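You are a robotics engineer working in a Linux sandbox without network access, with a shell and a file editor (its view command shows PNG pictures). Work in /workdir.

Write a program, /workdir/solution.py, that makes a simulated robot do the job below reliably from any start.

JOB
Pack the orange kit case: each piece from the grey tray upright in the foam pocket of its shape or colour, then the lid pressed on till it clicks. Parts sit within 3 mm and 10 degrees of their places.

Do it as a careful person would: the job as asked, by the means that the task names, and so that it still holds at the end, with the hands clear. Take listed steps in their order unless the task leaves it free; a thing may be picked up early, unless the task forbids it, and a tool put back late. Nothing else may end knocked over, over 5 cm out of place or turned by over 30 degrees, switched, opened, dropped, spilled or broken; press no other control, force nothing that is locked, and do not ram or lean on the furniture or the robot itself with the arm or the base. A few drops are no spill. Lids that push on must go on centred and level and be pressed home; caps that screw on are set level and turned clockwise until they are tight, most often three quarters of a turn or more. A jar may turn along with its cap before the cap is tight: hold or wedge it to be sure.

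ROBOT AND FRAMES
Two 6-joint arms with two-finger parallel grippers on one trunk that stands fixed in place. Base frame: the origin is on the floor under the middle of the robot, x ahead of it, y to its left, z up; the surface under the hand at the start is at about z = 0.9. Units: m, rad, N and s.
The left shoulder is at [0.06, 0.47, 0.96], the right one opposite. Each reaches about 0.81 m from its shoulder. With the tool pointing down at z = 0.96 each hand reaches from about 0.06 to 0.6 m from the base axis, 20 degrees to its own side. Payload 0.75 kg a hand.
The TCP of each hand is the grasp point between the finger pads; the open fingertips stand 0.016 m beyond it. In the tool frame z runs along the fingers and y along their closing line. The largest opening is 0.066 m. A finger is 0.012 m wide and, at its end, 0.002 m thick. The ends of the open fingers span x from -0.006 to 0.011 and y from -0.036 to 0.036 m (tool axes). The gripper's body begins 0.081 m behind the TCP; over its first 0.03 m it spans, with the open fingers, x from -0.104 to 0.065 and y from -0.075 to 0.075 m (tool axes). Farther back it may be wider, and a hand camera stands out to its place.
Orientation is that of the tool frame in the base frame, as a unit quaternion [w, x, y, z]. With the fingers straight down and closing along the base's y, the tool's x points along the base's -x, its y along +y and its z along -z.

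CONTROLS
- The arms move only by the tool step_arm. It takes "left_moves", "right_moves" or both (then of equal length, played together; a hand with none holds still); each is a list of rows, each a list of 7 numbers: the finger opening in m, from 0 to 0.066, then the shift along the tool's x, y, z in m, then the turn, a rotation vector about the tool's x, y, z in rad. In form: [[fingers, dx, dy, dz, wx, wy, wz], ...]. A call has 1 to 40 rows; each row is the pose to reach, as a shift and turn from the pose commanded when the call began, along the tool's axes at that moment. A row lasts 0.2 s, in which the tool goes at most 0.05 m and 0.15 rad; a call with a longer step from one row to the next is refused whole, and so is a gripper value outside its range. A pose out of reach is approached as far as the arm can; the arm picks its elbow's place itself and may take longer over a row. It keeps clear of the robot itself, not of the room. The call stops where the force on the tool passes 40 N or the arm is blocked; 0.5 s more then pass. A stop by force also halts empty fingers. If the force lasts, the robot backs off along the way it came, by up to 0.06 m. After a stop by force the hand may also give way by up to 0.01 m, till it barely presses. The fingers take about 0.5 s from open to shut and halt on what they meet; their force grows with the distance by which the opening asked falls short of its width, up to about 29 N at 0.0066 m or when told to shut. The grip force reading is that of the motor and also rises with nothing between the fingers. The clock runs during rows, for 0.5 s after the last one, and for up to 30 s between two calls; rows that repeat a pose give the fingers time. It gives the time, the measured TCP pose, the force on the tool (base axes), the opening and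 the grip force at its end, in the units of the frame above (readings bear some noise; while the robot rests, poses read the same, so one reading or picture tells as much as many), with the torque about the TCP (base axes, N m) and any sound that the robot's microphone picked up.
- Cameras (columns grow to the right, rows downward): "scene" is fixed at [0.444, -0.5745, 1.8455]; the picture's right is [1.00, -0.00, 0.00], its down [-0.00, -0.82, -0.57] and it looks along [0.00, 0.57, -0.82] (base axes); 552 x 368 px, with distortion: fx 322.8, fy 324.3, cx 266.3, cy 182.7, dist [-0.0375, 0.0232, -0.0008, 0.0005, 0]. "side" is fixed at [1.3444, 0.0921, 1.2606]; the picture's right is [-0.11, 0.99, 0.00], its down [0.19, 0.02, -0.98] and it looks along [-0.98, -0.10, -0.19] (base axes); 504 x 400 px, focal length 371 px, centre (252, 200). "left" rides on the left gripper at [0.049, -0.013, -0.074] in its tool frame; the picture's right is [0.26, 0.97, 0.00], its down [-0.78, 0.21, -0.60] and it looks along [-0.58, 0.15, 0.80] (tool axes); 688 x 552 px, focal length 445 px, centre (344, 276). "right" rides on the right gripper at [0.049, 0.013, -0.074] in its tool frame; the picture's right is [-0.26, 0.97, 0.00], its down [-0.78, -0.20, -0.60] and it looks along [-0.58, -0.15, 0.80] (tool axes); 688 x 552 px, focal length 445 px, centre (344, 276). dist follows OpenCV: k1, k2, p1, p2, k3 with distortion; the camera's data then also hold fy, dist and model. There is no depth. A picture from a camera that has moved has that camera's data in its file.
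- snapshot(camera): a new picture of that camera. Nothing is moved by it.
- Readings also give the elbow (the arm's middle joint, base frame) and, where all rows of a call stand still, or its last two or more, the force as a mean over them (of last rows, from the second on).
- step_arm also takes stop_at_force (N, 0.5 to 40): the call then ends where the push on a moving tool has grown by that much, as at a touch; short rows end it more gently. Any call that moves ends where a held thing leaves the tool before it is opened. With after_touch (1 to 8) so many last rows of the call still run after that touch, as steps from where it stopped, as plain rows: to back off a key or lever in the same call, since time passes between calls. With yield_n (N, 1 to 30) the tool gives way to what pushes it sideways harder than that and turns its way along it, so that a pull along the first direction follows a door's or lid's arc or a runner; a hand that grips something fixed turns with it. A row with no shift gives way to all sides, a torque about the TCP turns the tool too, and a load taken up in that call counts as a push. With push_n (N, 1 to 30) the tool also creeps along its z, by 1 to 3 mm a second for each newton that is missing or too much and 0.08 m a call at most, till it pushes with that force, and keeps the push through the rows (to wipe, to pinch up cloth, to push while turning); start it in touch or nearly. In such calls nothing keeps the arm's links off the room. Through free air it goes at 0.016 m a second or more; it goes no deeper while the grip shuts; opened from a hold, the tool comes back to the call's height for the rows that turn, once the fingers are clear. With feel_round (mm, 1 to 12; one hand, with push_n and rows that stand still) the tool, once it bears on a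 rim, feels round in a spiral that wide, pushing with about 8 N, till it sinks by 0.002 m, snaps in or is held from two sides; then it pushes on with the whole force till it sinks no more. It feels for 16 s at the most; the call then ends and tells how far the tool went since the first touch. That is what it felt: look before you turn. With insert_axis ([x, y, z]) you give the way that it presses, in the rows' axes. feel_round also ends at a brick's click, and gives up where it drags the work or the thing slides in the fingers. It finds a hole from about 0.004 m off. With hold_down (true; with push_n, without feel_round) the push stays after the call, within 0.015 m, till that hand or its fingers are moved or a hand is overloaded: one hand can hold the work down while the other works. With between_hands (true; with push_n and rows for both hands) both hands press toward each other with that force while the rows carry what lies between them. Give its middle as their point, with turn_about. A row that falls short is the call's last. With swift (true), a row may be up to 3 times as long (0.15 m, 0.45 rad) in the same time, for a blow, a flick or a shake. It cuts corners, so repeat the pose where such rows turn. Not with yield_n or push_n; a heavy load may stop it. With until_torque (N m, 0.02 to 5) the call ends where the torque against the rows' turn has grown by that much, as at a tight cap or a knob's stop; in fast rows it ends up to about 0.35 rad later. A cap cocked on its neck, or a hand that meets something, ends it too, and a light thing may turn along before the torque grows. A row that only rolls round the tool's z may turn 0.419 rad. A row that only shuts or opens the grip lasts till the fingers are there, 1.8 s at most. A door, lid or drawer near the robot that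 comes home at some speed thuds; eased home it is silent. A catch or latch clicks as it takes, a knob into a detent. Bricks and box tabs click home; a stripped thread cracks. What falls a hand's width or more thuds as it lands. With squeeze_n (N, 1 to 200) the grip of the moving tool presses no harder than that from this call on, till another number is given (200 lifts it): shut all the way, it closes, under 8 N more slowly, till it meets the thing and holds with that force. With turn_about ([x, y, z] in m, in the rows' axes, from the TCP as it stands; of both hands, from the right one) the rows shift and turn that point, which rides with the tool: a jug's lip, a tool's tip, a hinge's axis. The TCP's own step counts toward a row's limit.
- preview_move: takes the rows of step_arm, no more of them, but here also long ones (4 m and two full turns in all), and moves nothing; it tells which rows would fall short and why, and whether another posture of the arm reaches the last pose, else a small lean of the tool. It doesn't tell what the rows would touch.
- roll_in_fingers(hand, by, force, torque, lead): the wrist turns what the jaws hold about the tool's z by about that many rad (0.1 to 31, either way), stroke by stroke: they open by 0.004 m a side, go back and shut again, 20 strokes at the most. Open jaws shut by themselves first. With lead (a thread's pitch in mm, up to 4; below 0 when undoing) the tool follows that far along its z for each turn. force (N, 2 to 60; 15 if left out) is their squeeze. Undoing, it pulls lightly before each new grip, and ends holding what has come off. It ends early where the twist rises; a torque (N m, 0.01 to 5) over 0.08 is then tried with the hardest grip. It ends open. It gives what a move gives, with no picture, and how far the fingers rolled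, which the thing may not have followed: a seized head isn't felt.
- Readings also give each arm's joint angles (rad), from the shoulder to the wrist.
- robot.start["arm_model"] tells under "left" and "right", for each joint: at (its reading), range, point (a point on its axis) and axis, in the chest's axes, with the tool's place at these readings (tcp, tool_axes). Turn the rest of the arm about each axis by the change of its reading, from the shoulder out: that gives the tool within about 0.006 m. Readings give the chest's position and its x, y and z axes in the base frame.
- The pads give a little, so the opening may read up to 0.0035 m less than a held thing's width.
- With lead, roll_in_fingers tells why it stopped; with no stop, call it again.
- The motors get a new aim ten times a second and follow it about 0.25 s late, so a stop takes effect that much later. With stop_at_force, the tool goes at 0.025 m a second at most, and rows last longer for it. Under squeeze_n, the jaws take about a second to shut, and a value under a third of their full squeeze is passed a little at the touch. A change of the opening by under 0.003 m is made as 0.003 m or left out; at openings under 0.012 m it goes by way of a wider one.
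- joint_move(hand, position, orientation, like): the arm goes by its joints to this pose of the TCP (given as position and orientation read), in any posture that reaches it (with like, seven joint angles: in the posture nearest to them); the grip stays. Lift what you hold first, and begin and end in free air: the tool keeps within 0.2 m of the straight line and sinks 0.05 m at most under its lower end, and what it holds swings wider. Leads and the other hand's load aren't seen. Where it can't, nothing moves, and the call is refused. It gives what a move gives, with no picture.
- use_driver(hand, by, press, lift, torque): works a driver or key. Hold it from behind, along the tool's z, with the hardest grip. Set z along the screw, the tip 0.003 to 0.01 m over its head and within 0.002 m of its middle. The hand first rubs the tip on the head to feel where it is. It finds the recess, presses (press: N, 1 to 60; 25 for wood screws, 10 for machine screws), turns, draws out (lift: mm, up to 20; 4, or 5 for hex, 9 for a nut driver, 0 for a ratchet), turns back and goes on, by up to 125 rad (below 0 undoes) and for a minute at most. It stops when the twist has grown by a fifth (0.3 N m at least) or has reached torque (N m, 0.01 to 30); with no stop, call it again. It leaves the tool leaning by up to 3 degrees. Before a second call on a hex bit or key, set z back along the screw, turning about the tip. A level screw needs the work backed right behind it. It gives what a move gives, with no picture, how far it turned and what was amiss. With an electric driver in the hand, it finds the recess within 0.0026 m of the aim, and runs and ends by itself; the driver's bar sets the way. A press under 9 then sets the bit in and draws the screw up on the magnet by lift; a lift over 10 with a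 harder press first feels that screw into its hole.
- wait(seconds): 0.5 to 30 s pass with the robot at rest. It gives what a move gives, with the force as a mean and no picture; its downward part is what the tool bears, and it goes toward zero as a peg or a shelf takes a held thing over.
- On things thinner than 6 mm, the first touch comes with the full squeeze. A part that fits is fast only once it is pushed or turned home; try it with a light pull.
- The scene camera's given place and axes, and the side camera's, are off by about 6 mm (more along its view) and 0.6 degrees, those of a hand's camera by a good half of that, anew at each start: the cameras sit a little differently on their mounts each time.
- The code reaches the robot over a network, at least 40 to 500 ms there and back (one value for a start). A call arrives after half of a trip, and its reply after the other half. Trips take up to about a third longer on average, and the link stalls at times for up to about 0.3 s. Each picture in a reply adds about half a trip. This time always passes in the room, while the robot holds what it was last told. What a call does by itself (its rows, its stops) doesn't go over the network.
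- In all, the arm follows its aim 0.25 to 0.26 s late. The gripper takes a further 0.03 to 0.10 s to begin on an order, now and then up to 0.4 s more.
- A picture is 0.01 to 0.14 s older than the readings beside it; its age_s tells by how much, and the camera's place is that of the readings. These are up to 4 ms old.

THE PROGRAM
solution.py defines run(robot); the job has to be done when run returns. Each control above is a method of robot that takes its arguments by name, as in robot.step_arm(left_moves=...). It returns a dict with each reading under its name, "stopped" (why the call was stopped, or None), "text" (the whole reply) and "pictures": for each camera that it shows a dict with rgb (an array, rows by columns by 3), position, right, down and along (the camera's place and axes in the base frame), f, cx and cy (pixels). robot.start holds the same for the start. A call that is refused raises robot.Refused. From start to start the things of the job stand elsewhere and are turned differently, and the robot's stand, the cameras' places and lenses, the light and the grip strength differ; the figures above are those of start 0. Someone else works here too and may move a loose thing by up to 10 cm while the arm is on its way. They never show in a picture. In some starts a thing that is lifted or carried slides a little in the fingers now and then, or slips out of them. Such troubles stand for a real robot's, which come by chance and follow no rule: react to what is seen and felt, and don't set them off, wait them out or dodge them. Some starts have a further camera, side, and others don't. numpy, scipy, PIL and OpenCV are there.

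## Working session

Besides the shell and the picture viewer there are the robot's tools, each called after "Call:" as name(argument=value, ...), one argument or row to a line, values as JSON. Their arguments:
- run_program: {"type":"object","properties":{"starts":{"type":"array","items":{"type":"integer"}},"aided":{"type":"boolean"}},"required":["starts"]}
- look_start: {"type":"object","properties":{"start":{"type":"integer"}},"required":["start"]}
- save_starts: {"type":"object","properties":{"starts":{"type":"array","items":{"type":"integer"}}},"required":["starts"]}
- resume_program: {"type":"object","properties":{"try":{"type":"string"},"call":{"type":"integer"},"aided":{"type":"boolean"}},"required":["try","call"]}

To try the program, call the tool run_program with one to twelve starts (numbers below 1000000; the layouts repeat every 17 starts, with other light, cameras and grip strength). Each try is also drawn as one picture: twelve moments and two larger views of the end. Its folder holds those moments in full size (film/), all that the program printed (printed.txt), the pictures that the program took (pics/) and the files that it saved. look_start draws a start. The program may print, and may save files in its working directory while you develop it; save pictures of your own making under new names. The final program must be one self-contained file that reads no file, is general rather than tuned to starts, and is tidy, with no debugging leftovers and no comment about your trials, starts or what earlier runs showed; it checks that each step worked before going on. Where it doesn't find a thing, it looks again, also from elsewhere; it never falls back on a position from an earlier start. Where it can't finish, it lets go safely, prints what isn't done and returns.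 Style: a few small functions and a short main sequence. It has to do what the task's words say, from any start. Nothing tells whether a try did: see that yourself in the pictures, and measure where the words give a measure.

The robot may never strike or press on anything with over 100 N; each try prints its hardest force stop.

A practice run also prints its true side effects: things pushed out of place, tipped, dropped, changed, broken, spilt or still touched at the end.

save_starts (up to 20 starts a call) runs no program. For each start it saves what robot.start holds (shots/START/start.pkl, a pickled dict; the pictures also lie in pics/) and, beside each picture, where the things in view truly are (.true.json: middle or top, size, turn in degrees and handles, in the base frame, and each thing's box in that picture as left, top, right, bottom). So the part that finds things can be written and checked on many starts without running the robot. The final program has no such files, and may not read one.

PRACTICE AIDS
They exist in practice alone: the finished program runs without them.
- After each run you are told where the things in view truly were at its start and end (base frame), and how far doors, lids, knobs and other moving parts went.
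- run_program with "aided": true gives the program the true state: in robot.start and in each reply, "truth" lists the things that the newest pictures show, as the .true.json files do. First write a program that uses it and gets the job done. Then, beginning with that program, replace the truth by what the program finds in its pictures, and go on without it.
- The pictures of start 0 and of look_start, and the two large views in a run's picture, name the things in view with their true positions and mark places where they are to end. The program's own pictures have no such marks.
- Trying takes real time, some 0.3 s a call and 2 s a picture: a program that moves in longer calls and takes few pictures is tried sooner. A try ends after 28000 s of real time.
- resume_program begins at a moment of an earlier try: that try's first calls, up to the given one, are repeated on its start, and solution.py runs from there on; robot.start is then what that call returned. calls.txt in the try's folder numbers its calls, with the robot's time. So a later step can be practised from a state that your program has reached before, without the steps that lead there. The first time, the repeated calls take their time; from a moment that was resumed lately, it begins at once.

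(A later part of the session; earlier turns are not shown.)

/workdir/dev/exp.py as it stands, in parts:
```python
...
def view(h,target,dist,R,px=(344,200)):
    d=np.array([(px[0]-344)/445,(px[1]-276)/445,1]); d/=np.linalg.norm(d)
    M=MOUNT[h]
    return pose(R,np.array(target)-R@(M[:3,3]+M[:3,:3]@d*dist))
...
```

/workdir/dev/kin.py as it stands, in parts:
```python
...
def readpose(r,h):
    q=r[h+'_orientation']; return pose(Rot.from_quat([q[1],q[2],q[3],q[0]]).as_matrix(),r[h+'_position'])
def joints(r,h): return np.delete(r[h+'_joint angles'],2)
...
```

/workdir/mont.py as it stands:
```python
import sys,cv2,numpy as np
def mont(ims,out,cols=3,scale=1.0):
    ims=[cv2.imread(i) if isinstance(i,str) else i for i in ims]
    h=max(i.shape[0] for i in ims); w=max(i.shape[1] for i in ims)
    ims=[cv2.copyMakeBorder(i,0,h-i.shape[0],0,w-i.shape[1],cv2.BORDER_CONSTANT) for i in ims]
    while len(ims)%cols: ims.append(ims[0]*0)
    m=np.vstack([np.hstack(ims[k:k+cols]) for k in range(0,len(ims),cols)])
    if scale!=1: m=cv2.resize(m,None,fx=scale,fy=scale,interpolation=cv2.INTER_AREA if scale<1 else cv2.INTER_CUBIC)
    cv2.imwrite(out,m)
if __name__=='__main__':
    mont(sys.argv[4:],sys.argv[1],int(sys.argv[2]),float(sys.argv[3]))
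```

```bash
cd /workdir/dev; cat > geo.py <<'EOF'
import cv2
import numpy as np
from numpy.linalg import inv, norm
from scipy.spatial.transform import Rotation

MM = 0.001
DEG = np.pi / 180
UP = np.array([0.0, 0.0, 1.0])


# ---------------------------------------------------------------- poses

def turn(vector):
    return cv2.Rodrigues(np.asarray(vector, float))[0]


def turn_of(R):
    return Rotation.from_matrix(R[:3, :3]).as_rotvec()


def rx(angle):
    return turn([angle, 0, 0])


def ry(angle):
    return turn([0, angle, 0])


def rz(angle):
    return turn([0, 0, angle])


def pose(R=np.eye(3), p=(0, 0, 0)):
    T = np.eye(4)
    T[:3, :3], T[:3, 3] = R, p
    return T


def apply(T, points):
    return points @ T[:3, :3].T + T[:3, 3]


def shifted(T, by):
    return pose(p=by) @ T


def twisted(T, twist, pivot):
    """T turned about the pivot by twist[:3] and shifted by twist[3:], in base axes."""
    R = turn(twist[:3])
    return pose(R, pivot - R @ pivot + twist[3:]) @ T


def unit(v):
    return v / np.maximum(norm(v, axis=-1, keepdims=True), 1e-12)


def yaw_of(T):
    return np.arctan2(T[1, 0], T[0, 0])


def lean_of(T):
    return np.arccos(np.clip(T[2, 2], -1, 1))
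EOF
cat > shape.py <<'EOF'
from geo import *
# ---------------------------------------------------------------- shapes

def outline(size, at=(0, 0), inset=0.0):
    """Corners of a circle (one number: its diameter) or of a rectangle, in mm."""
    if np.isscalar(size):
        a = np.arange(32) * np.pi / 16
        return np.c_[np.cos(a), np.sin(a)] * (size / 2 - inset) * 1.003 + at
    return np.array([[1, 1], [-1, 1], [-1, -1], [1, -1]]) * (np.array(size) / 2 - inset) + at


class Solid:
    """A convex prism between two polygons (mm), grown by a bevel; flat ones are mere marks."""

    def __init__(self, colour, foot, top, bevel=0.0):
        self.colour, self.bevel = colour, bevel * MM
        self.foot, self.top = foot * MM, top * MM
        self.flat = np.allclose(foot, top)
        along = np.roll(self.top, -1, 0) - self.top
        self.cap = unit(np.cross(along[0], along[1]))
        self.sides = unit(np.cross(along, self.cap if self.flat else self.top - self.foot))
        self.normals = np.vstack([self.sides, self.cap, -self.cap])
        self.corners = np.vstack([self.foot, self.top])
        self.offsets = (self.corners @ self.normals.T).max(0) + self.bevel

    def edges(self, spacing):
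        """Rows of point, direction, both faces' normals, sharpness, bevel and colour along the edges."""
        rows, n = [], len(self.top)
        for i in range(n):
            side = self.sides[i]
            lines = [(self.top[i], self.top[(i + 1) % n], self.cap, side, True)]
            if not self.flat:
                lines += [(self.foot[i], self.foot[(i + 1) % n], -self.cap, side, True),
                          (self.foot[i], self.top[i], self.sides[i - 1], side, n < 8)]
            for a, b, one, other, sharp in lines:
                count = int(norm(b - a) / spacing + 0.7071) or 1
                rest = [*unit(b - a), *one, *other, -1 if self.flat else sharp, self.bevel, COLOURS.index(self.colour)]
                rows += [[*(a + (b - a) * (k + 0.5) / count), *rest] for k in range(count)]
        return rows


def prism(colour, size, z0, z1=None, at=(0, 0), bevel=0.0, top=None, axes=np.eye(3)):
    ends = [(size, z0 + bevel), (top or size, z0 if z1 is None else z1 - bevel)]
    foot, head = (np.insert(outline(s, at, bevel), 2, z, axis=1) @ axes.T for s, z in ends)
    return Solid(colour, foot, head, bevel)


class Shape:
    """What a thing looks like: solids in its own frame, whose origin is the middle of its foot."""

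    def __init__(self, solids, spacing=1.5):
        self.solids = [s for s in solids if not s.flat]
        self.edges = np.array([row for s in solids for row in s.edges(spacing * MM)])
        self.corners = np.vstack([s.corners for s in self.solids])
        self.centre = (self.corners.min(0) + self.corners.max(0)) / 2
        self.radius = norm(self.corners - self.centre, axis=1).max() + 2 * MM

    def contour(self, eye):
        """Points on the edges that an eye sees, their outward normals, colours, and which are creases."""
        e = self.edges
        ray = unit(e[:, :3] - eye)
        one, other = (ray * e[:, 6:9]).sum(1) < 0, (ray * e[:, 9:12]).sum(1) < 0
        crease = one & other & (e[:, 12] > 0)
        keep = np.where(e[:, 12] < 0, one, (one != other) | crease)
        e, ray, crease = e[keep], ray[keep], crease[keep]
        middle = unit(e[:, 6:9] * (e[:, 12:13] >= 0) + e[:, 9:12])
        out = unit(np.cross(e[:, 3:6], ray))
        out *= np.where((out * middle).sum(1) < 0, -1, 1)[:, None]
        points = e[:, :3] + e[:, 13:14] * np.where(crease[:, None], middle, out)
        seen = ~self.hides(eye, points)
        return points[seen], out[seen], e[seen, 14].astype(int), crease[seen]

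    def hides(self, eye, points, grow=-0.3 * MM):
        """Which points lie behind or inside this shape, seen from the eye."""
        hidden = np.zeros(len(points), bool)
        near = np.flatnonzero(norm(np.cross(unit(points - eye), self.centre - eye), axis=1) < self.radius)
        for solid in self.solids if len(near) else ():
            rate = (points[near] - eye) @ solid.normals.T
            t = (solid.offsets + grow - solid.normals @ eye) / np.where(rate == 0, 1e-12, rate)
            enter, leave = np.where(rate < 0, t, 0).max(1), np.where(rate >= 0, t, 1).min(1)
            hidden[near] |= enter < np.minimum(leave, 1)
        return hidden


COLOURS = ["red", "blue", "green", "yellow", "brass", "orange", "black", "foam", "white", "grey"]
EOF
cat > see.py <<'EOF'
from shape import *
# ---------------------------------------------------------------- seeing

def step(x, low, high):
    return np.clip((x - low) / (high - low), 0, 1)


def colour_maps(rgb):
    """How well each pixel agrees with each of COLOURS, from 0 to 1."""
    hue, saturation, value = cv2.split(cv2.cvtColor(rgb, cv2.COLOR_RGB2HSV))
    saturation *= value / (value + 12)
    vivid, pale = step(saturation, 0.3, 0.48), step(saturation, 0.36, 0.2)

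    def near(centre, width):
        return step(abs((hue - centre + 180) % 360 - 180), width + 7, width)

    return [near(0, 9) * vivid, near(218, 16) * vivid, near(138, 18) * vivid, near(50, 7) * vivid,
            near(31, 11) * step(saturation, 0.2, 0.36), near(19, 8) * step(saturation, 0.45, 0.6),
            step(value, 110, 50) * step(saturation, 0.5, 0.3), step(value, 130, 85) * step(saturation, 0.5, 0.3),
            pale * step(value, 70, 120), pale * step(value, 30, 60)]


def balanced(rgb):
    """The picture with the cast of its bright, pale parts taken out."""
    some = rgb[::4, ::4].reshape(-1, 3)
    high, low = some.max(1), some.min(1)
    pale = some[(high < 252) & (low > 110) & (high - low < 0.2 * high)]
    if len(pale) < 200:
        return rgb
    white = np.median(pale[pale.sum(1) >= np.percentile(pale.sum(1), 60)], axis=0)
    return rgb * (white.mean() / white)


def sample(image, at):
    flat = at.astype(np.float32).reshape(-1, at.shape[-2], 2)
    return cv2.remap(image, flat, None, cv2.INTER_LINEAR, borderMode=cv2.BORDER_REPLICATE).reshape(at.shape[:-1] + image.shape[2:])


class View:
    """One picture, with the camera's pose T and a mask of the pixels that the fingers leave free."""

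    def __init__(self, picture):
        self.f, self.centre = picture["f"], np.array([picture["cx"], picture["cy"]]) - 0.5
        self.T = pose(Rotation.from_matrix(np.c_[picture["right"], picture["down"], picture["along"]]).as_matrix(),
                      picture["position"])
        rgb = picture["rgb"]
        if "dist" in picture:
            K = np.array([[self.f, 0, self.centre[0]], [0, self.f, self.centre[1]], [0, 0, 1]])
            lens = K.copy()
            lens[1, 1] = picture.get("fy", self.f)
            rgb = cv2.undistort(rgb, lens, np.asarray(picture["dist"], float), None, K)
        rgb = balanced(rgb.astype(np.float32))
        self.blurred = {s: cv2.GaussianBlur(rgb, (0, 0), 0.7 * s) for s in (1, 2, 4)}
        self.colours = np.array(colour_maps(self.blurred[1]), np.float32)
        self.free = np.zeros(rgb.shape[:2], np.uint8)
        self.free[3:-3, 3:-3] = 1

    def pixels(self, points):
        local = apply(inv(self.T), points)
        return local[..., :2] / np.maximum(local[..., 2:], 0.004) * self.f + self.centre

    def rays(self, pixels):
        return unit(np.insert((pixels - self.centre) / self.f, 2, 1, axis=-1) @ self.T[:3, :3].T)

    def is_free(self, pixels):
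        column, row = np.moveaxis(np.clip(pixels + 0.5, 0, np.array(self.free.shape[::-1]) - 1).astype(int), -1, 0)
        return self.free[row, column] > 0

    def cover(self, corners, margin):
        hull = cv2.convexHull(self.pixels(corners).astype(np.int32))
        cv2.fillConvexPoly(self.free, hull, 0)
        cv2.polylines(self.free, [hull], True, 0, 2 * margin)

    def contour(self, shape, T, others=()):
        """The visible edge points of a shape at pose T: places, pixels, pixel normals, colours, creases."""
        eye = self.T[:3, 3]
        points, out, colour, crease = shape.contour(apply(inv(T), eye))
        points, out = apply(T, points), out @ T[:3, :3].T
        pixels = self.pixels(points)
        seen = self.is_free(pixels)
        for other, at in others:
            back = inv(at)
            seen[seen] = ~other.hides(apply(back, eye), apply(back, points[seen]), 0.5 * MM * (other.radius < 0.1) - 0.3 * MM)
        normals = unit((out @ self.T[:3, :3])[:, :2])
        return points[seen], pixels[seen], normals[seen], colour[seen], crease[seen]

    def edge_strength(self, at, normals, colour, crease, scale):
        """The contrast across edges at these pixels, and how well the colours beside them agree."""
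        image, across = self.blurred[scale], normals[:, None] * scale
        change = sample(image, at + 0.7 * across) - sample(image, at - 0.7 * across)
        dark = np.isin(colour, [COLOURS.index("black"), COLOURS.index("foam")]) & ~crease
        contrast = np.where(dark[:, None], np.maximum(change.sum(-1), 0) / 3 ** 0.5, norm(change, axis=-1))
        layers = self.colours.reshape(-1, self.free.shape[1])
        at = np.clip(at, 0, np.array(self.free.shape[::-1]) - 1) + (colour[:, None] * [0, len(self.free)])[:, None]
        across = normals[:, None] * (1.5 + scale)
        inside, outside = sample(layers, at - across), sample(layers, at + across)
        vivid = (colour < COLOURS.index("black")) & ~crease
        return contrast, inside * (1 - 0.8 * outside * vivid[:, None])


def edge_score(contrast, agreement):
    return contrast / (contrast + 10) * (0.15 + 0.85 * agreement)


def best_shift(view, contour, reach, scale):
    """The shift in the picture, within reach, at which a contour matches best, and its score."""
    _, pixels, normals, colour, crease = (x[::len(contour[0]) // 150 + 1] for x in contour)
    line = np.arange(-(reach // scale), reach // scale + 1) * scale
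    shifts = np.stack(np.meshgrid(line, line), -1).reshape(-1, 2)
    at = pixels[:, None] + shifts
    score = np.where(view.is_free(at), edge_score(*view.edge_strength(at, normals, colour, crease, scale)), 0.2).mean(0)
    score *= 1 - 0.1 * (shifts ** 2).sum(1) / reach ** 2
    return shifts[score.argmax()], score.max()


def nearest_edges(view, contour, reach, scale):
    """For each contour point: how far along its normal the edge lies, and how sure that is."""
    _, pixels, normals, colour, crease = contour
    line = np.arange(-reach, reach + 0.1, scale / 2)
    at = pixels[:, None] + normals[:, None] * line[:, None]
    contrast, agreement = view.edge_strength(at, normals, colour, crease, scale)
    left, middle, right = contrast[:, :-2], contrast[:, 1:-1], contrast[:, 2:]
    score = edge_score(middle, agreement[:, 1:-1]) * (middle >= left) * (middle > right) * view.is_free(at[:, 1:-1])
    best = np.arange(len(at)), (score * (1 - 0.5 * (line[1:-1] / reach) ** 2)).argmax(1)
    vertex = (right - left)[best] / np.maximum((2 * middle - left - right)[best], 1e-6) / 2
    return line[1:-1][best[1]] + np.clip(vertex, -0.5, 0.5) * scale / 2, score[best]


def fit(view, shape, start, spread, others=(), reach=0, pivot=None):
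    """Move a shape from a start pose until its edges lie on the picture's.

    spread: how far off the start may be (turns about, shifts along the base axes, about the pivot).
    Returns the pose, the quality of the match (0 to 1) and the number of edge points in sight.
    """
    pivot = apply(start, shape.centre) if pivot is None else pivot
    twist, T, prior = np.zeros(6), start, np.diag(np.asarray(spread, float) ** -2.0)
    stages = [(reach, 2 if reach < 30 else 4), (12, 2)] * (reach > 12) + [(6, 2), (5, 1), (3.5, 1), (2.5, 1), (2.5, 1)]
    for width, scale in stages:
        contour = points, pixels, normals, _, crease = view.contour(shape, T, others)
        if len(points) < 12:
            return start, 0.0, 0
        if width > 12:
            offset, sure = normals @ best_shift(view, contour, width, scale)[0], np.full(len(points), 0.5)
        else:
            offset, sure = nearest_edges(view, contour, width, scale)
        local = apply(inv(view.T), points)
        slope = np.c_[normals, -(normals * local[:, :2]).sum(1) / local[:, 2]] * view.f / local[:, 2:] @ view.T[:3, :3].T
        J = np.c_[np.cross(points - pivot - twist[3:], slope), slope]
        change, tolerance = np.zeros(6), 0.35 * width
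        for _ in range(4):
            weight = sure * np.where(crease, 0.3, 1) / (1 + ((offset - J @ change) / tolerance) ** 2) / tolerance ** 2
            change = np.linalg.solve(J.T * weight @ J + prior, J.T * weight @ offset - prior @ twist)
        twist += change
        T = twisted(start, twist, pivot)
    support = sure / (1 + ((offset - J @ change) / 1.5) ** 4)
    return T, np.average(support, weights=np.where(crease, 0.3, 1)), len(points)
EOF
cat > models0.py <<'EOF'
from see import *
AX=ry(90*DEG)   # prism axis along +x; section (u,v) -> (z=-u, y=v)
P0=dict(
case=dict(W=236,D=150,hb=22,fw=228,fd=142,y1=-32,y2=38,u1=-90,u2=-42,hot=4,cold=47,rad=90,du=35.7,dt=25.7,ro=34,ri=28.3,dr=23.6,mx=-48.5,mL=112,mw=27.7,mb=51.8,mbw=42,bx=42,bl=37.7,bw=21.7,sx=90,ds=30.6,ly=-60,lw=40.5,lh=11.5),
lid=dict(W=236,D=150,h=48,px=39,pw=12,pd=12,bl=90,bw=14,b0=62,H=72),
union=dict(D=34,h=12,dc=26,hc=15,ds=22,H=46,bore=16),
hot=dict(d0=23,h0=12,D=24,h1=24,d2=22,h2=46,d3=12,H=52),
bottle=dict(D=28,h=35,dl=28.6,l0=8,l1=26,ds=15,hs=41,dc=15,H=52),
radio=dict(W=22,h=45,dn=8,H=53),
battery=dict(W=36,D=20,H=50),
meter=dict(W=50,D=40,H=46,dp=22,zp=15,xp=45,dc=26,L=55,sw=38,sd=18,sy=6),
tray=dict(W=300,D=190,t=4,H=11,h=4),
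)
from types import SimpleNamespace as NS
def solids(n,P):
    p=NS(**P)
    if n=='case':
        m=lambda c,s,x,y: prism(c,s,30,at=(x,y))
        return [prism('orange',(p.W,p.D),0,p.hb,bevel=1),prism('foam',(p.fw,p.fd),p.hb,30),
          m('black',p.du,p.u1,p.y1),m('black',p.du,p.u2,p.y1),m('black',(p.dr,p.dr),p.rad,p.y1),
          m('red',p.ro,p.hot,p.y1),m('blue',p.ro,p.cold,p.y1),m('foam',p.ri,p.hot,p.y1),m('foam',p.ri,p.cold,p.y1),
          m('black',p.dt,p.hot,p.y1),m('black',p.dt,p.cold,p.y1),
          m('red',(p.lw,p.lh),p.hot,p.ly),m('blue',(p.lw,p.lh),p.cold,p.ly),
          m('black',(p.mL,p.mw),p.mx,p.y2),m('black',(p.mb,p.mbw),p.mx,p.y2),m('black',(p.bl,p.bw),p.bx,p.y2),m('black',p.ds,p.sx,p.y2)]
    if n=='lid': return [prism('orange',(p.W,p.D),0,p.h,bevel=.5),prism('black',(p.bl,p.bw),p.b0,p.H,bevel=2)]+[prism('black',(p.pw,p.pd),p.h,p.b0,at=(s*p.px,0),bevel=.5) for s in (1,-1)]
    if n=='union': return [prism('brass',p.D,0,p.h,bevel=1),prism('brass',p.dc,p.h-2,p.hc,bevel=.7),prism('brass',p.ds,p.hc-2,p.H,bevel=.5),prism('black',p.bore,p.H)]
    if n in('hot','cold'): return [prism('black',p.d0,0,p.h0+1,bevel=1),prism('grey',p.D,p.h0,p.h1,bevel=.7),prism('red' if n=='hot' else 'blue',p.d2,p.h1-1,p.h2,bevel=1.5),prism('black',p.d3,p.h2-1,p.H,bevel=1)]
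    if n=='bottle': return [prism('yellow',p.D,0,p.h,bevel=1),prism('white',p.dl,p.l0,p.l1),prism('yellow',p.D-1,p.h-.5,p.hs,top=p.ds),prism('white',p.dc,p.hs-1,p.H,bevel=1)]
    if n=='radio': return [prism('white',(p.W,p.W),0,p.h,bevel=1.5),prism('black',p.dn,p.h-1,p.H,bevel=1)]
    if n=='battery': return [prism('green',(p.W,p.D),0,p.H,bevel=1.5)]
    if n=='meter': return [prism('black',(p.W,p.D),0,p.H,bevel=1.5),prism('brass',p.dp,-p.xp,p.xp,at=(-p.zp,0),axes=AX),prism('blue',p.dc,p.xp,p.L,at=(-p.zp,0),axes=AX,bevel=1),prism('blue',p.dc,-p.L,-p.xp,at=(-p.zp,0),axes=AX,bevel=1),prism('white',(p.sw,p.sd),p.H,at=(0,p.sy))]
    if n=='tray': return [prism('grey',(p.W,p.t),0,p.H,at=(0,s*(p.D-p.t)/2)) for s in (1,-1)]+[prism('grey',(p.t,p.D),0,p.H,at=(s*(p.W-p.t)/2,0)) for s in (1,-1)]
SP={'case':2.5,'lid':3,'tray':6}
def make(n,P): return Shape(solids(n,P),SP.get(n,1.5))
def finger(side,opening,F):
    p=NS(**F)
    def sec(z,x0,x1,t):
        y=sorted([side*(opening/2/MM+p.y0),side*(opening/2/MM+p.y0+t)])
        return np.array([[x1,y[1],z],[x0,y[1],z],[x0,y[0],z],[x1,y[0],z]])
    return Solid('black',sec(-40,p.b0,p.b1,p.tb),sec(p.z,p.a0,p.a1,p.ta))
F0=dict(z=16,a0=-2,a1=6,ta=2,b0=-20,b1=26,tb=20,y0=0)
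def draw(view,rgb,items,scale=1):
    im=cv2.resize(np.ascontiguousarray(rgb[...,::-1]),None,fx=scale,fy=scale,interpolation=cv2.INTER_CUBIC)
    for k,(sh,T) in enumerate(items):
        c=view.contour(sh,T,[it for j,it in enumerate(items) if j!=k])
        for p,cr in zip(c[1],c[4]): cv2.circle(im,tuple(np.round(((p+.5)*scale-.5)*16).astype(int).tolist()),12,(255,255,0) if cr else (255,0,255),-1,cv2.LINE_AA,4)
    return im
EOF
cat > t4.py <<'EOF'
from models0 import *
import pickle,sys,time
sys.path.insert(0,'..')
from mont import mont
import kin,exp
np.set_printoptions(precision=1,suppress=True,linewidth=170)
L=pickle.load(open('../runs/005_start0/log.pkl','rb'))
case=make('case',P0['case']); CT=pose(rz(-90*DEG),[.515,.02,.9])
ims=[]
for i,l in enumerate(L):
    if l['tag']!='case' and i>2: continue
    t=time.time(); v=View(l['pic']); h=l['cam']; tool=v.T@inv(exp.MOUNT[h]); w=l['r'][h+'_gripper_width']
    fs=[(Shape([finger(s,w,F0)]),tool) for s in (1,-1)]
    if i<3: ims.append(draw(v,l['pic']['rgb'],fs)); continue
    for sh,_ in fs: v.cover(apply(tool,sh.corners),20)
    t1=time.time()
    T,q,n=fit(v,case,CT,[.04]*3+[.005]*3,reach=48,pivot=v.T[:3,3])
    C=CT@inv(T)@v.T
    print(i,h,round(q,2),n,turn_of(C@inv(v.T))/DEG,(C[:3,3]-v.T[:3,3])/MM,round(t1-t,2),round(time.time()-t1,2))
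    if i%5==1: ims.append(draw(v,l['pic']['rgb'],[(case,T)]))
mont(ims[:9],'../v/a.png',3,1)
EOF
python3 t4.py
```

```text
16 left 0.58 836 [ 2.3 -0.7 -0.1] [-0.8 -2.1 -1.6] 0.06 0.05
17 left 0.59 886 [ 2.3 -0.6 -0.1] [-0.6 -2.3 -1.7] 0.06 0.05
18 left 0.59 715 [ 2.4 -0.8  0.2] [-1.9 -2.9 -2. ] 0.05 0.05
19 left 0.55 741 [ 2.3 -0.7  0.3] [-1.7 -3.  -1.9] 0.05 0.05
20 left 0.64 419 [ 2.3 -0.6  0.2] [-2.6 -2.7 -1.4] 0.05 0.04
21 left 0.66 584 [ 2.3 -0.5  0. ] [-2.1 -2.5 -1.9] 0.05 0.04
22 left 0.66 553 [ 2.1 -1.7  0.4] [ 2.2 -1.2 -1. ] 0.06 0.04
23 left 0.67 596 [ 2.1 -1.6  0.3] [ 2.5 -1.4 -1. ] 0.06 0.04
24 left 0.48 782 [ 1.1 -1.2 -1.4] [-2.6 -2.6 -7.2] 0.05 0.04
25 left 0.48 758 [ 1.2 -0.8 -1.3] [-2.4 -2.8 -6.4] 0.05 0.04
26 left 0.56 649 [ 2.8 -6.8 -0. ] [-17.5  -0.2  -4.1] 0.05 0.04
27 left 0.55 642 [ 2.8 -6.6 -0. ] [-16.5  -0.5  -4.6] 0.07 0.04
28 left 0.61 735 [ 2.9 -1.5  0.1] [-3.  -0.3 -4.4] 0.05 0.04
29 left 0.6 752 [ 2.8 -1.7  0.1] [-3.5 -0.3 -4.3] 0.05 0.04
30 left 0.65 1000 [ 2.4 -0.8  0. ] [-0.3 -2.1 -0.9] 0.05 0.05
31 left 0.65 1002 [ 2.5 -0.8  0. ] [-0.3 -2.  -1.1] 0.05 0.05
32 right 0.59 972 [ 0.2 -1.4 -1.2] [-8.7  3.   2.1] 0.07 0.06
33 right 0.59 1000 [ 0.2 -1.4 -1.2] [-8.6  3.1  1.5] 0.06 0.05
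34 right 0.57 781 [ 0.3 -1.2 -1.4] [-9.6  3.4  2.2] 0.06 0.05
35 right 0.57 750 [ 0.4 -1.2 -1.2] [-9.5  3.3  2. ] 0.06 0.05
36 right 0.62 515 [ 0.5 -0.9 -0.8] [-10.2   2.3   2.2] 0.07 0.05
37 right 0.62 506 [ 0.5 -1.  -0.9] [-10.    2.5   2.1] 0.06 0.04
38 right 0.6 685 [ 0.8 -1.8 -0.3] [-8.5  4.9  2.1] 0.06 0.05
39 right 0.6 656 [ 0.8 -1.9 -0.3] [-8.7  4.8  1.8] 0.06 0.04
40 right 0.57 883 [-0.5 -0.6 -1.6] [-8.1 -0.5  2.2] 0.05 0.05
41 right 0.6 796 [-0.6 -0.6 -1.6] [-8.1 -0.2  2.6] 0.06 0.05
42 right 0.59 714 [-0.  -2.1 -1.1] [-9.4  2.1  4.9] 0.05 0.04
43 right 0.56 765 [ 0.1 -0.2 -1.1] [-4.6  1.6  5.1] 0.06 0.05
44 right 0.51 656 [ 0.7 -7.5 -1.3] [-24.   -0.6   3. ] 0.05 0.04
45 right 0.52 662 [ 0.7 -7.5 -1.3] [-23.7  -0.7   2.7] 0.06 0.05
46 right 0.58 1064 [-0.1 -1.7 -1.4] [-8.3  3.8  2. ] 0.05 0.05
47 right 0.59 1075 [-0.  -1.6 -1.4] [-7.9  3.7  2. ] 0.05 0.05
```

View /workdir/v/a.png

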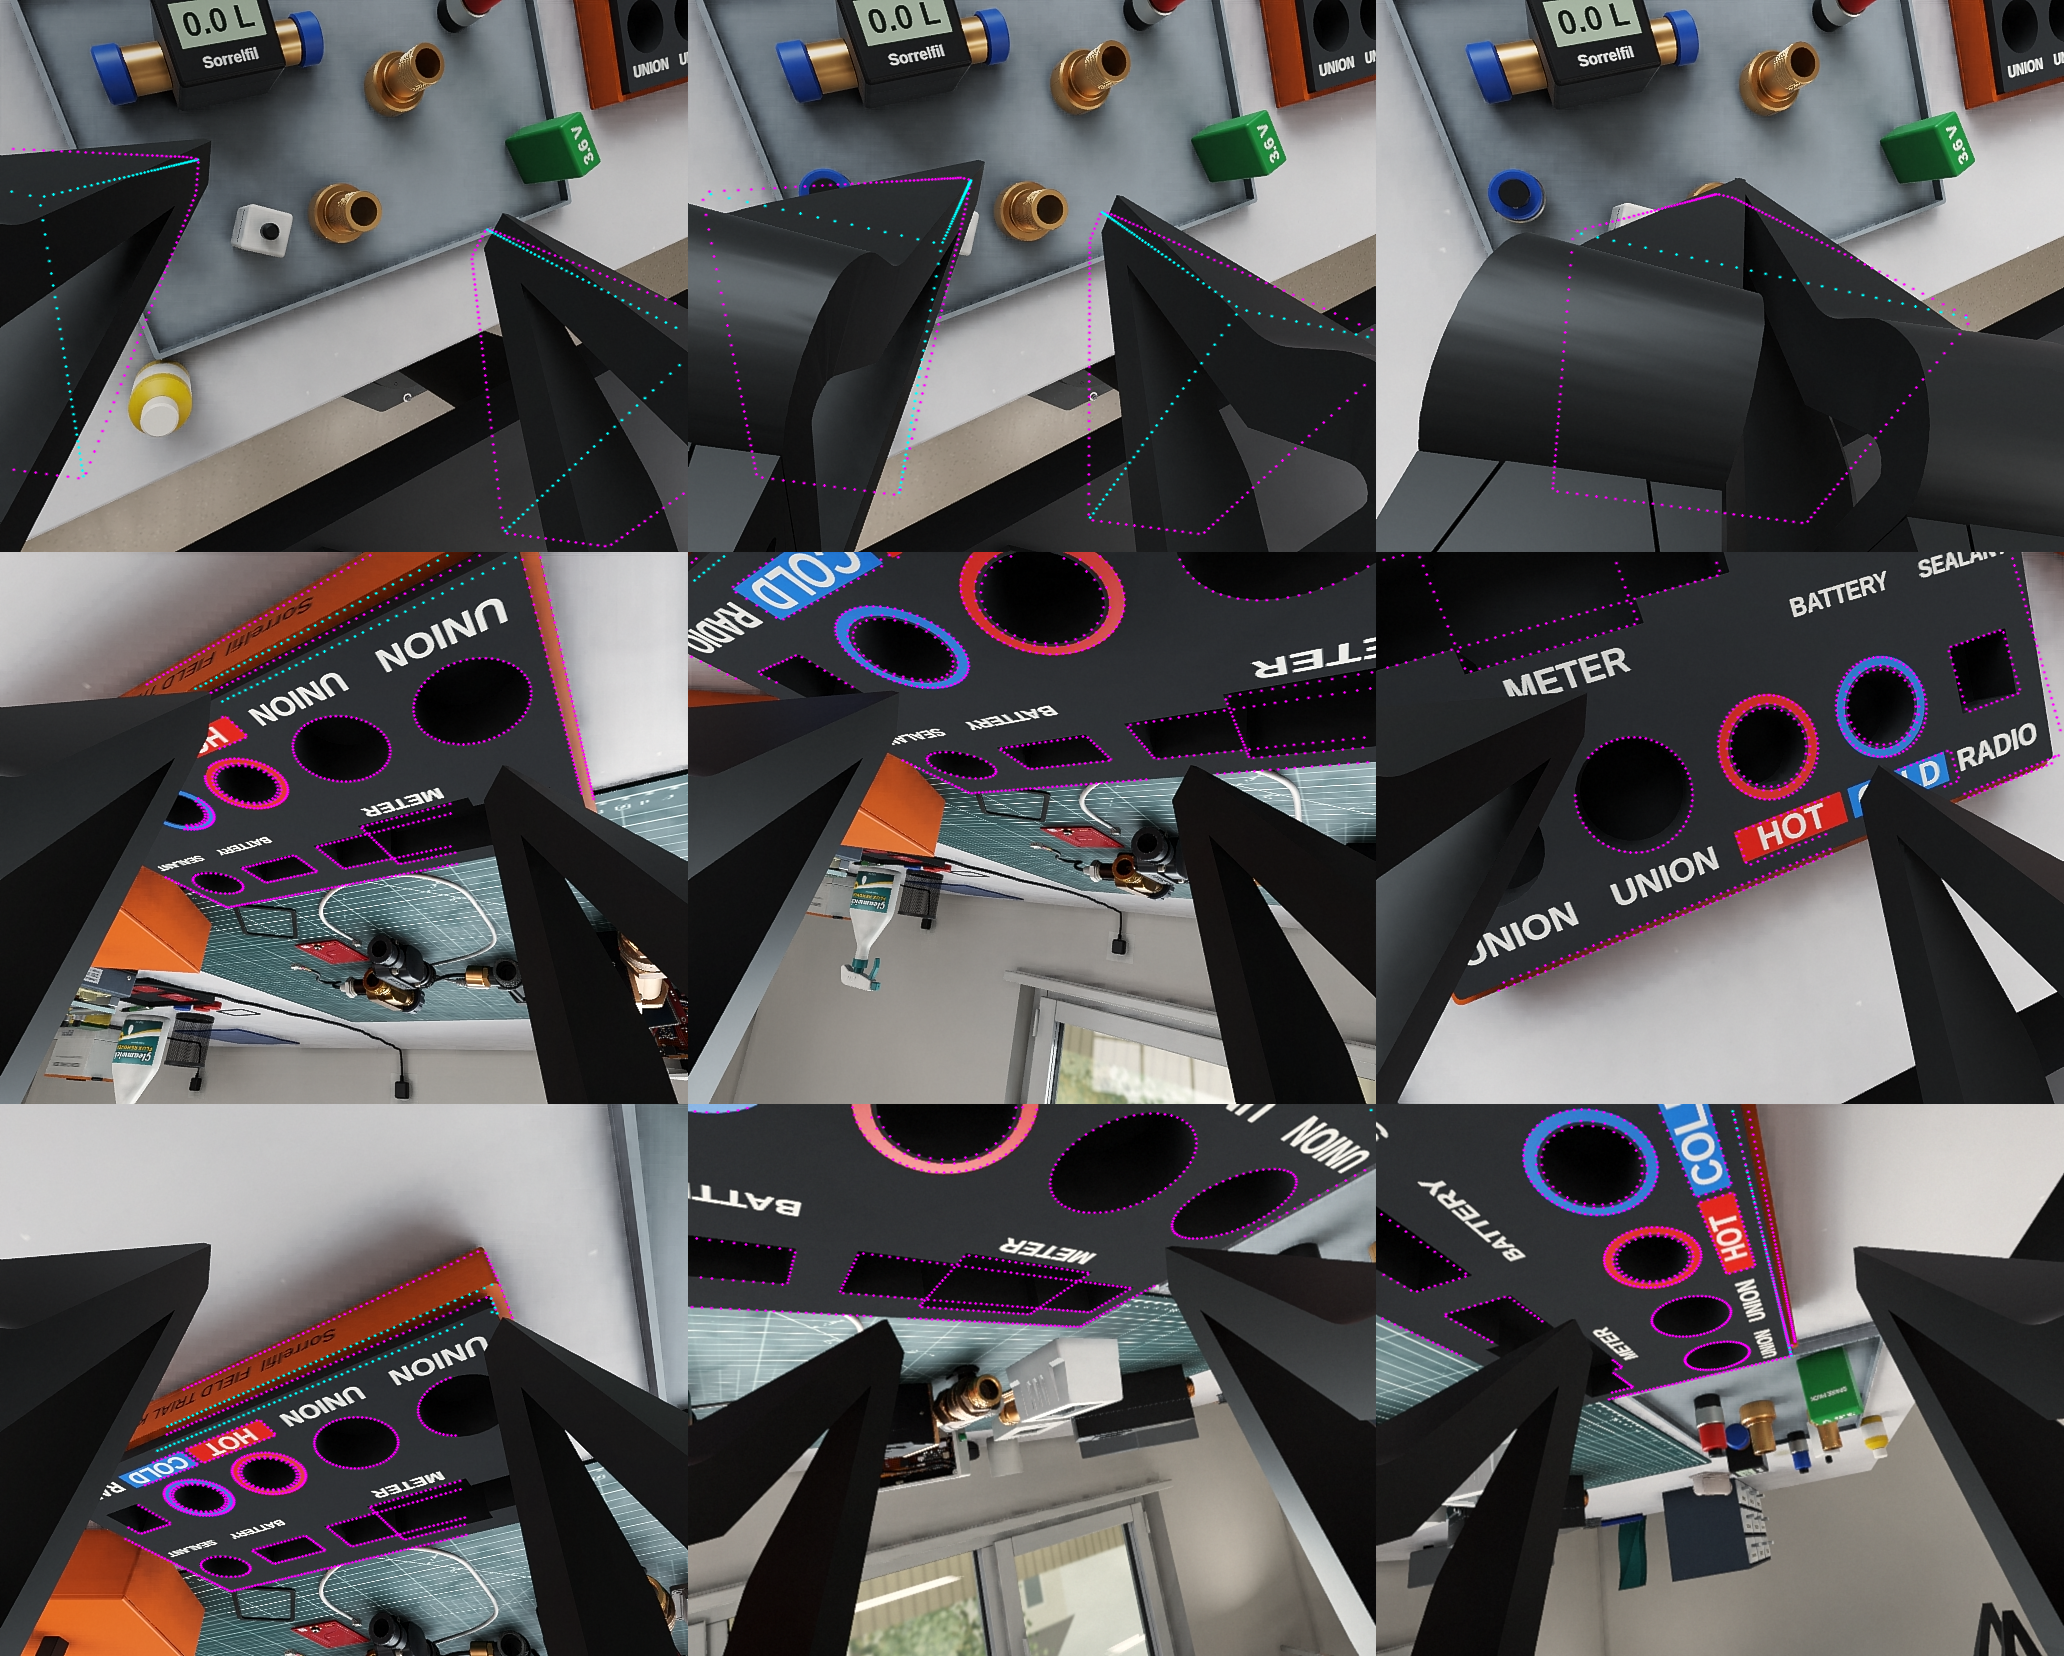

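```bash
cd /workdir/dev; python3 - <<'EOF'
s=open('models0.py').read()
s=s.replace("m('black',(p.mL,p.mw),p.mx,p.y2),m('black',(p.mb,p.mbw),p.mx,p.y2),","cross(p),")
s=s.replace("def solids(n,P):","""def cross(p):
    q=np.array([[p.mL,-p.mw],[p.mL,p.mw],[p.mb,p.mw],[p.mb,p.mbw],[-p.mb,p.mbw],[-p.mb,p.mw]])/2
    q=np.insert(np.vstack([q,-q])+[p.mx,p.y2],2,30,axis=1); return Solid('black',q,q)
def solids(n,P):""")
s=s.replace("prism('foam',(p.fw,p.fd),p.hb,30)","prism('foam',(p.fw,p.fd),p.hb-1,30,bevel=p.fb)").replace("fw=228,","fw=228,fb=.3,")
open('models0.py','w').write(s)
EOF
cat > ba.py <<'EOF'
from models0 import *
from scipy.spatial import cKDTree
import pickle,sys,time,exp
sys.path.insert(0,'..')
from mont import mont
np.set_printoptions(precision=1,suppress=True,linewidth=170)
def mkview(l,cover=True):
    v=View(l['pic']); v.rgb=l['pic']['rgb']; h=l['cam']; v.tool=v.T@inv(exp.MOUNT[h]); v.w=l['r'][h+'_gripper_width']
    if cover:
        for s in (1,-1):
            c=finger(s,v.w,F0).corners; c=np.vstack([c,c[:4]+[0,s*.03,0],c[:4]+[-.02,0,-.02]]); v.cover(apply(v.tool,c),22)
    return v
def ba(mk,P,free,obs,widths=(8,6,5,3.5,2.5,2.5,2.5),psig=3,creasew=.3):
    """obs: list of dict(view,T,spread,others,[key]); obs with same key share a pose change"""
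    P=dict(P); P00=dict(P); k=len(free)
    keys=list(dict.fromkeys(o.get('key',id(o)) for o in obs)); n=k+6*len(keys); acc=np.zeros(n)
    for w in widths:
        cache={}
        def shapes(o):
            a=o.get('arg')
            if a not in cache: cache[a]=(mk(P,a),[mk({**P,f:P[f]+.02},a) for f in free])
            return cache[a]
        H=np.zeros((n,n)); g=np.zeros(n); res=[]; pr=np.zeros(n); pr[:k]=psig**-2.
        for o in obs:
            sh,shs=shapes(o); v,T=o['view'],o['T']; j=k+6*keys.index(o.get('key',id(o))); pr[j:j+6]=np.array(o['spread'],float)**-2
            c=pts,px,nm,col,cr=v.contour(sh,T,o.get('others',()))
            if len(pts)<10: continue
            off,sure=nearest_edges(v,c,w,2 if w>5.5 else 1)
            loc=apply(inv(v.T),pts); sl=np.c_[nm,-(nm*loc[:,:2]).sum(1)/loc[:,2]]*v.f/loc[:,2:]@v.T[:3,:3].T
            J=np.zeros((len(pts),n)); J[:,j:j+6]=np.c_[np.cross(pts-T[:3,3],sl),sl]
            eye=apply(inv(T),v.T[:3,3])
            for a,s2 in enumerate(shs):
                p2=apply(T,s2.contour(eye)[0]); d,ix=cKDTree(p2).query(pts); J[:,a]=((p2[ix]-pts)*sl).sum(1)/.02*(d<5e-5)
            tol=.35*w; W=sure*np.where(cr,creasew,1)/(1+(off/tol)**2)/tol**2
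            H+=J.T*W@J; g+=J.T*W@off; res.append(off[sure>.3]); o['q']=np.mean(sure/(1+(off/1.5)**4))
        d=np.linalg.solve(H+np.diag(pr),g-pr*acc); acc+=d
        for a,f in enumerate(free): P[f]+=d[a]
        for o in obs:
            j=k+6*keys.index(o.get('key',id(o))); o['T']=twisted(o['T'],d[j:j+6],o['T'][:3,3])
    sd=np.sqrt(np.diag(inv(H+np.diag(pr))))
    print('med res %.2f'%np.median(abs(np.concatenate(res))),'q',np.round([o.get('q',0)*100 for o in obs]).astype(int)); print(', '.join(f'{f}={P[f]:.2f}(±{sd[a]:.2f})' for a,f in enumerate(free)))
    return P
EOF
cat > t5.py <<'EOF'
from ba import *
L=pickle.load(open('../runs/005_start0/log.pkl','rb'))
LL,Cs=pickle.load(open('case_ba.pkl','rb'))
P=P0['case']; P.update(y1=-31,y2=39.5,ly=-57.5,lh=11.5)
case=make('case',P); CT=pose(rz(-90*DEG),[.515,.02,.9])
obs=[]
for l,C in zip(LL,Cs):
    v=mkview(l); v.T=C; T,q,n=fit(v,case,CT,[.01]*3+[.002]*3,reach=20); obs.append(dict(view=v,T=T,spread=[.1]*3+[.02]*3))
for l in [l for l in L if l['tag']=='case'][::2]:
    v=mkview(l); T,q,n=fit(v,case,CT,[.04]*3+[.005]*3,reach=48,pivot=v.T[:3,3]); obs.append(dict(view=v,T=T,spread=[.1]*3+[.02]*3))
free=[k for k in P if k not in('W',)]
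P=ba(lambda P,a:make('case',P),P,free,obs,(12,12,8,8,6,6,5,3.5,2.5,2.5,2.5))
pickle.dump((P,[(o['T'],o['view'].T) for o in obs]),open('case_P.pkl','wb'))
case=make('case',P)
mont([draw(o['view'],o['view'].rgb,[(case,o['T'])]) for o in [obs[i] for i in (1,2,11,15,20,27)]],'../v/a.png',3,1)
EOF
time python3 t5.py
```

```text
med res 0.13 q [71 76 75 67 72 78 71 78 80 73 71 75 76 80 78 77 80 79 80 79 80 76 81 75 75 79 68 81 72 75 73]
D=150.03(±0.05), hb=24.25(±0.05), fw=227.97(±0.06), fb=0.40(±0.07), fd=142.09(±0.07), y1=-30.00(±0.02), y2=37.98(±0.02), u1=-89.96(±0.03), u2=-42.01(±0.03), hot=3.99(±0.03), cold=47.00(±0.02), rad=89.96(±0.03), du=35.78(±0.02), dt=27.69(±0.02), ro=34.19(±0.02), ri=26.45(±0.03), dr=23.87(±0.03), mx=-47.99(±0.03), mL=111.85(±0.06), mw=27.93(±0.04), mb=51.90(±0.06), mbw=41.94(±0.04), bx=41.97(±0.03), bl=37.89(±0.05), bw=21.90(±0.04), sx=89.94(±0.05), ds=30.78(±0.06), ly=-58.00(±0.03), lw=40.28(±0.04), lh=11.27(±0.02)
real	0m47.345s
user	0m52.068s
sys	0m1.633s
```

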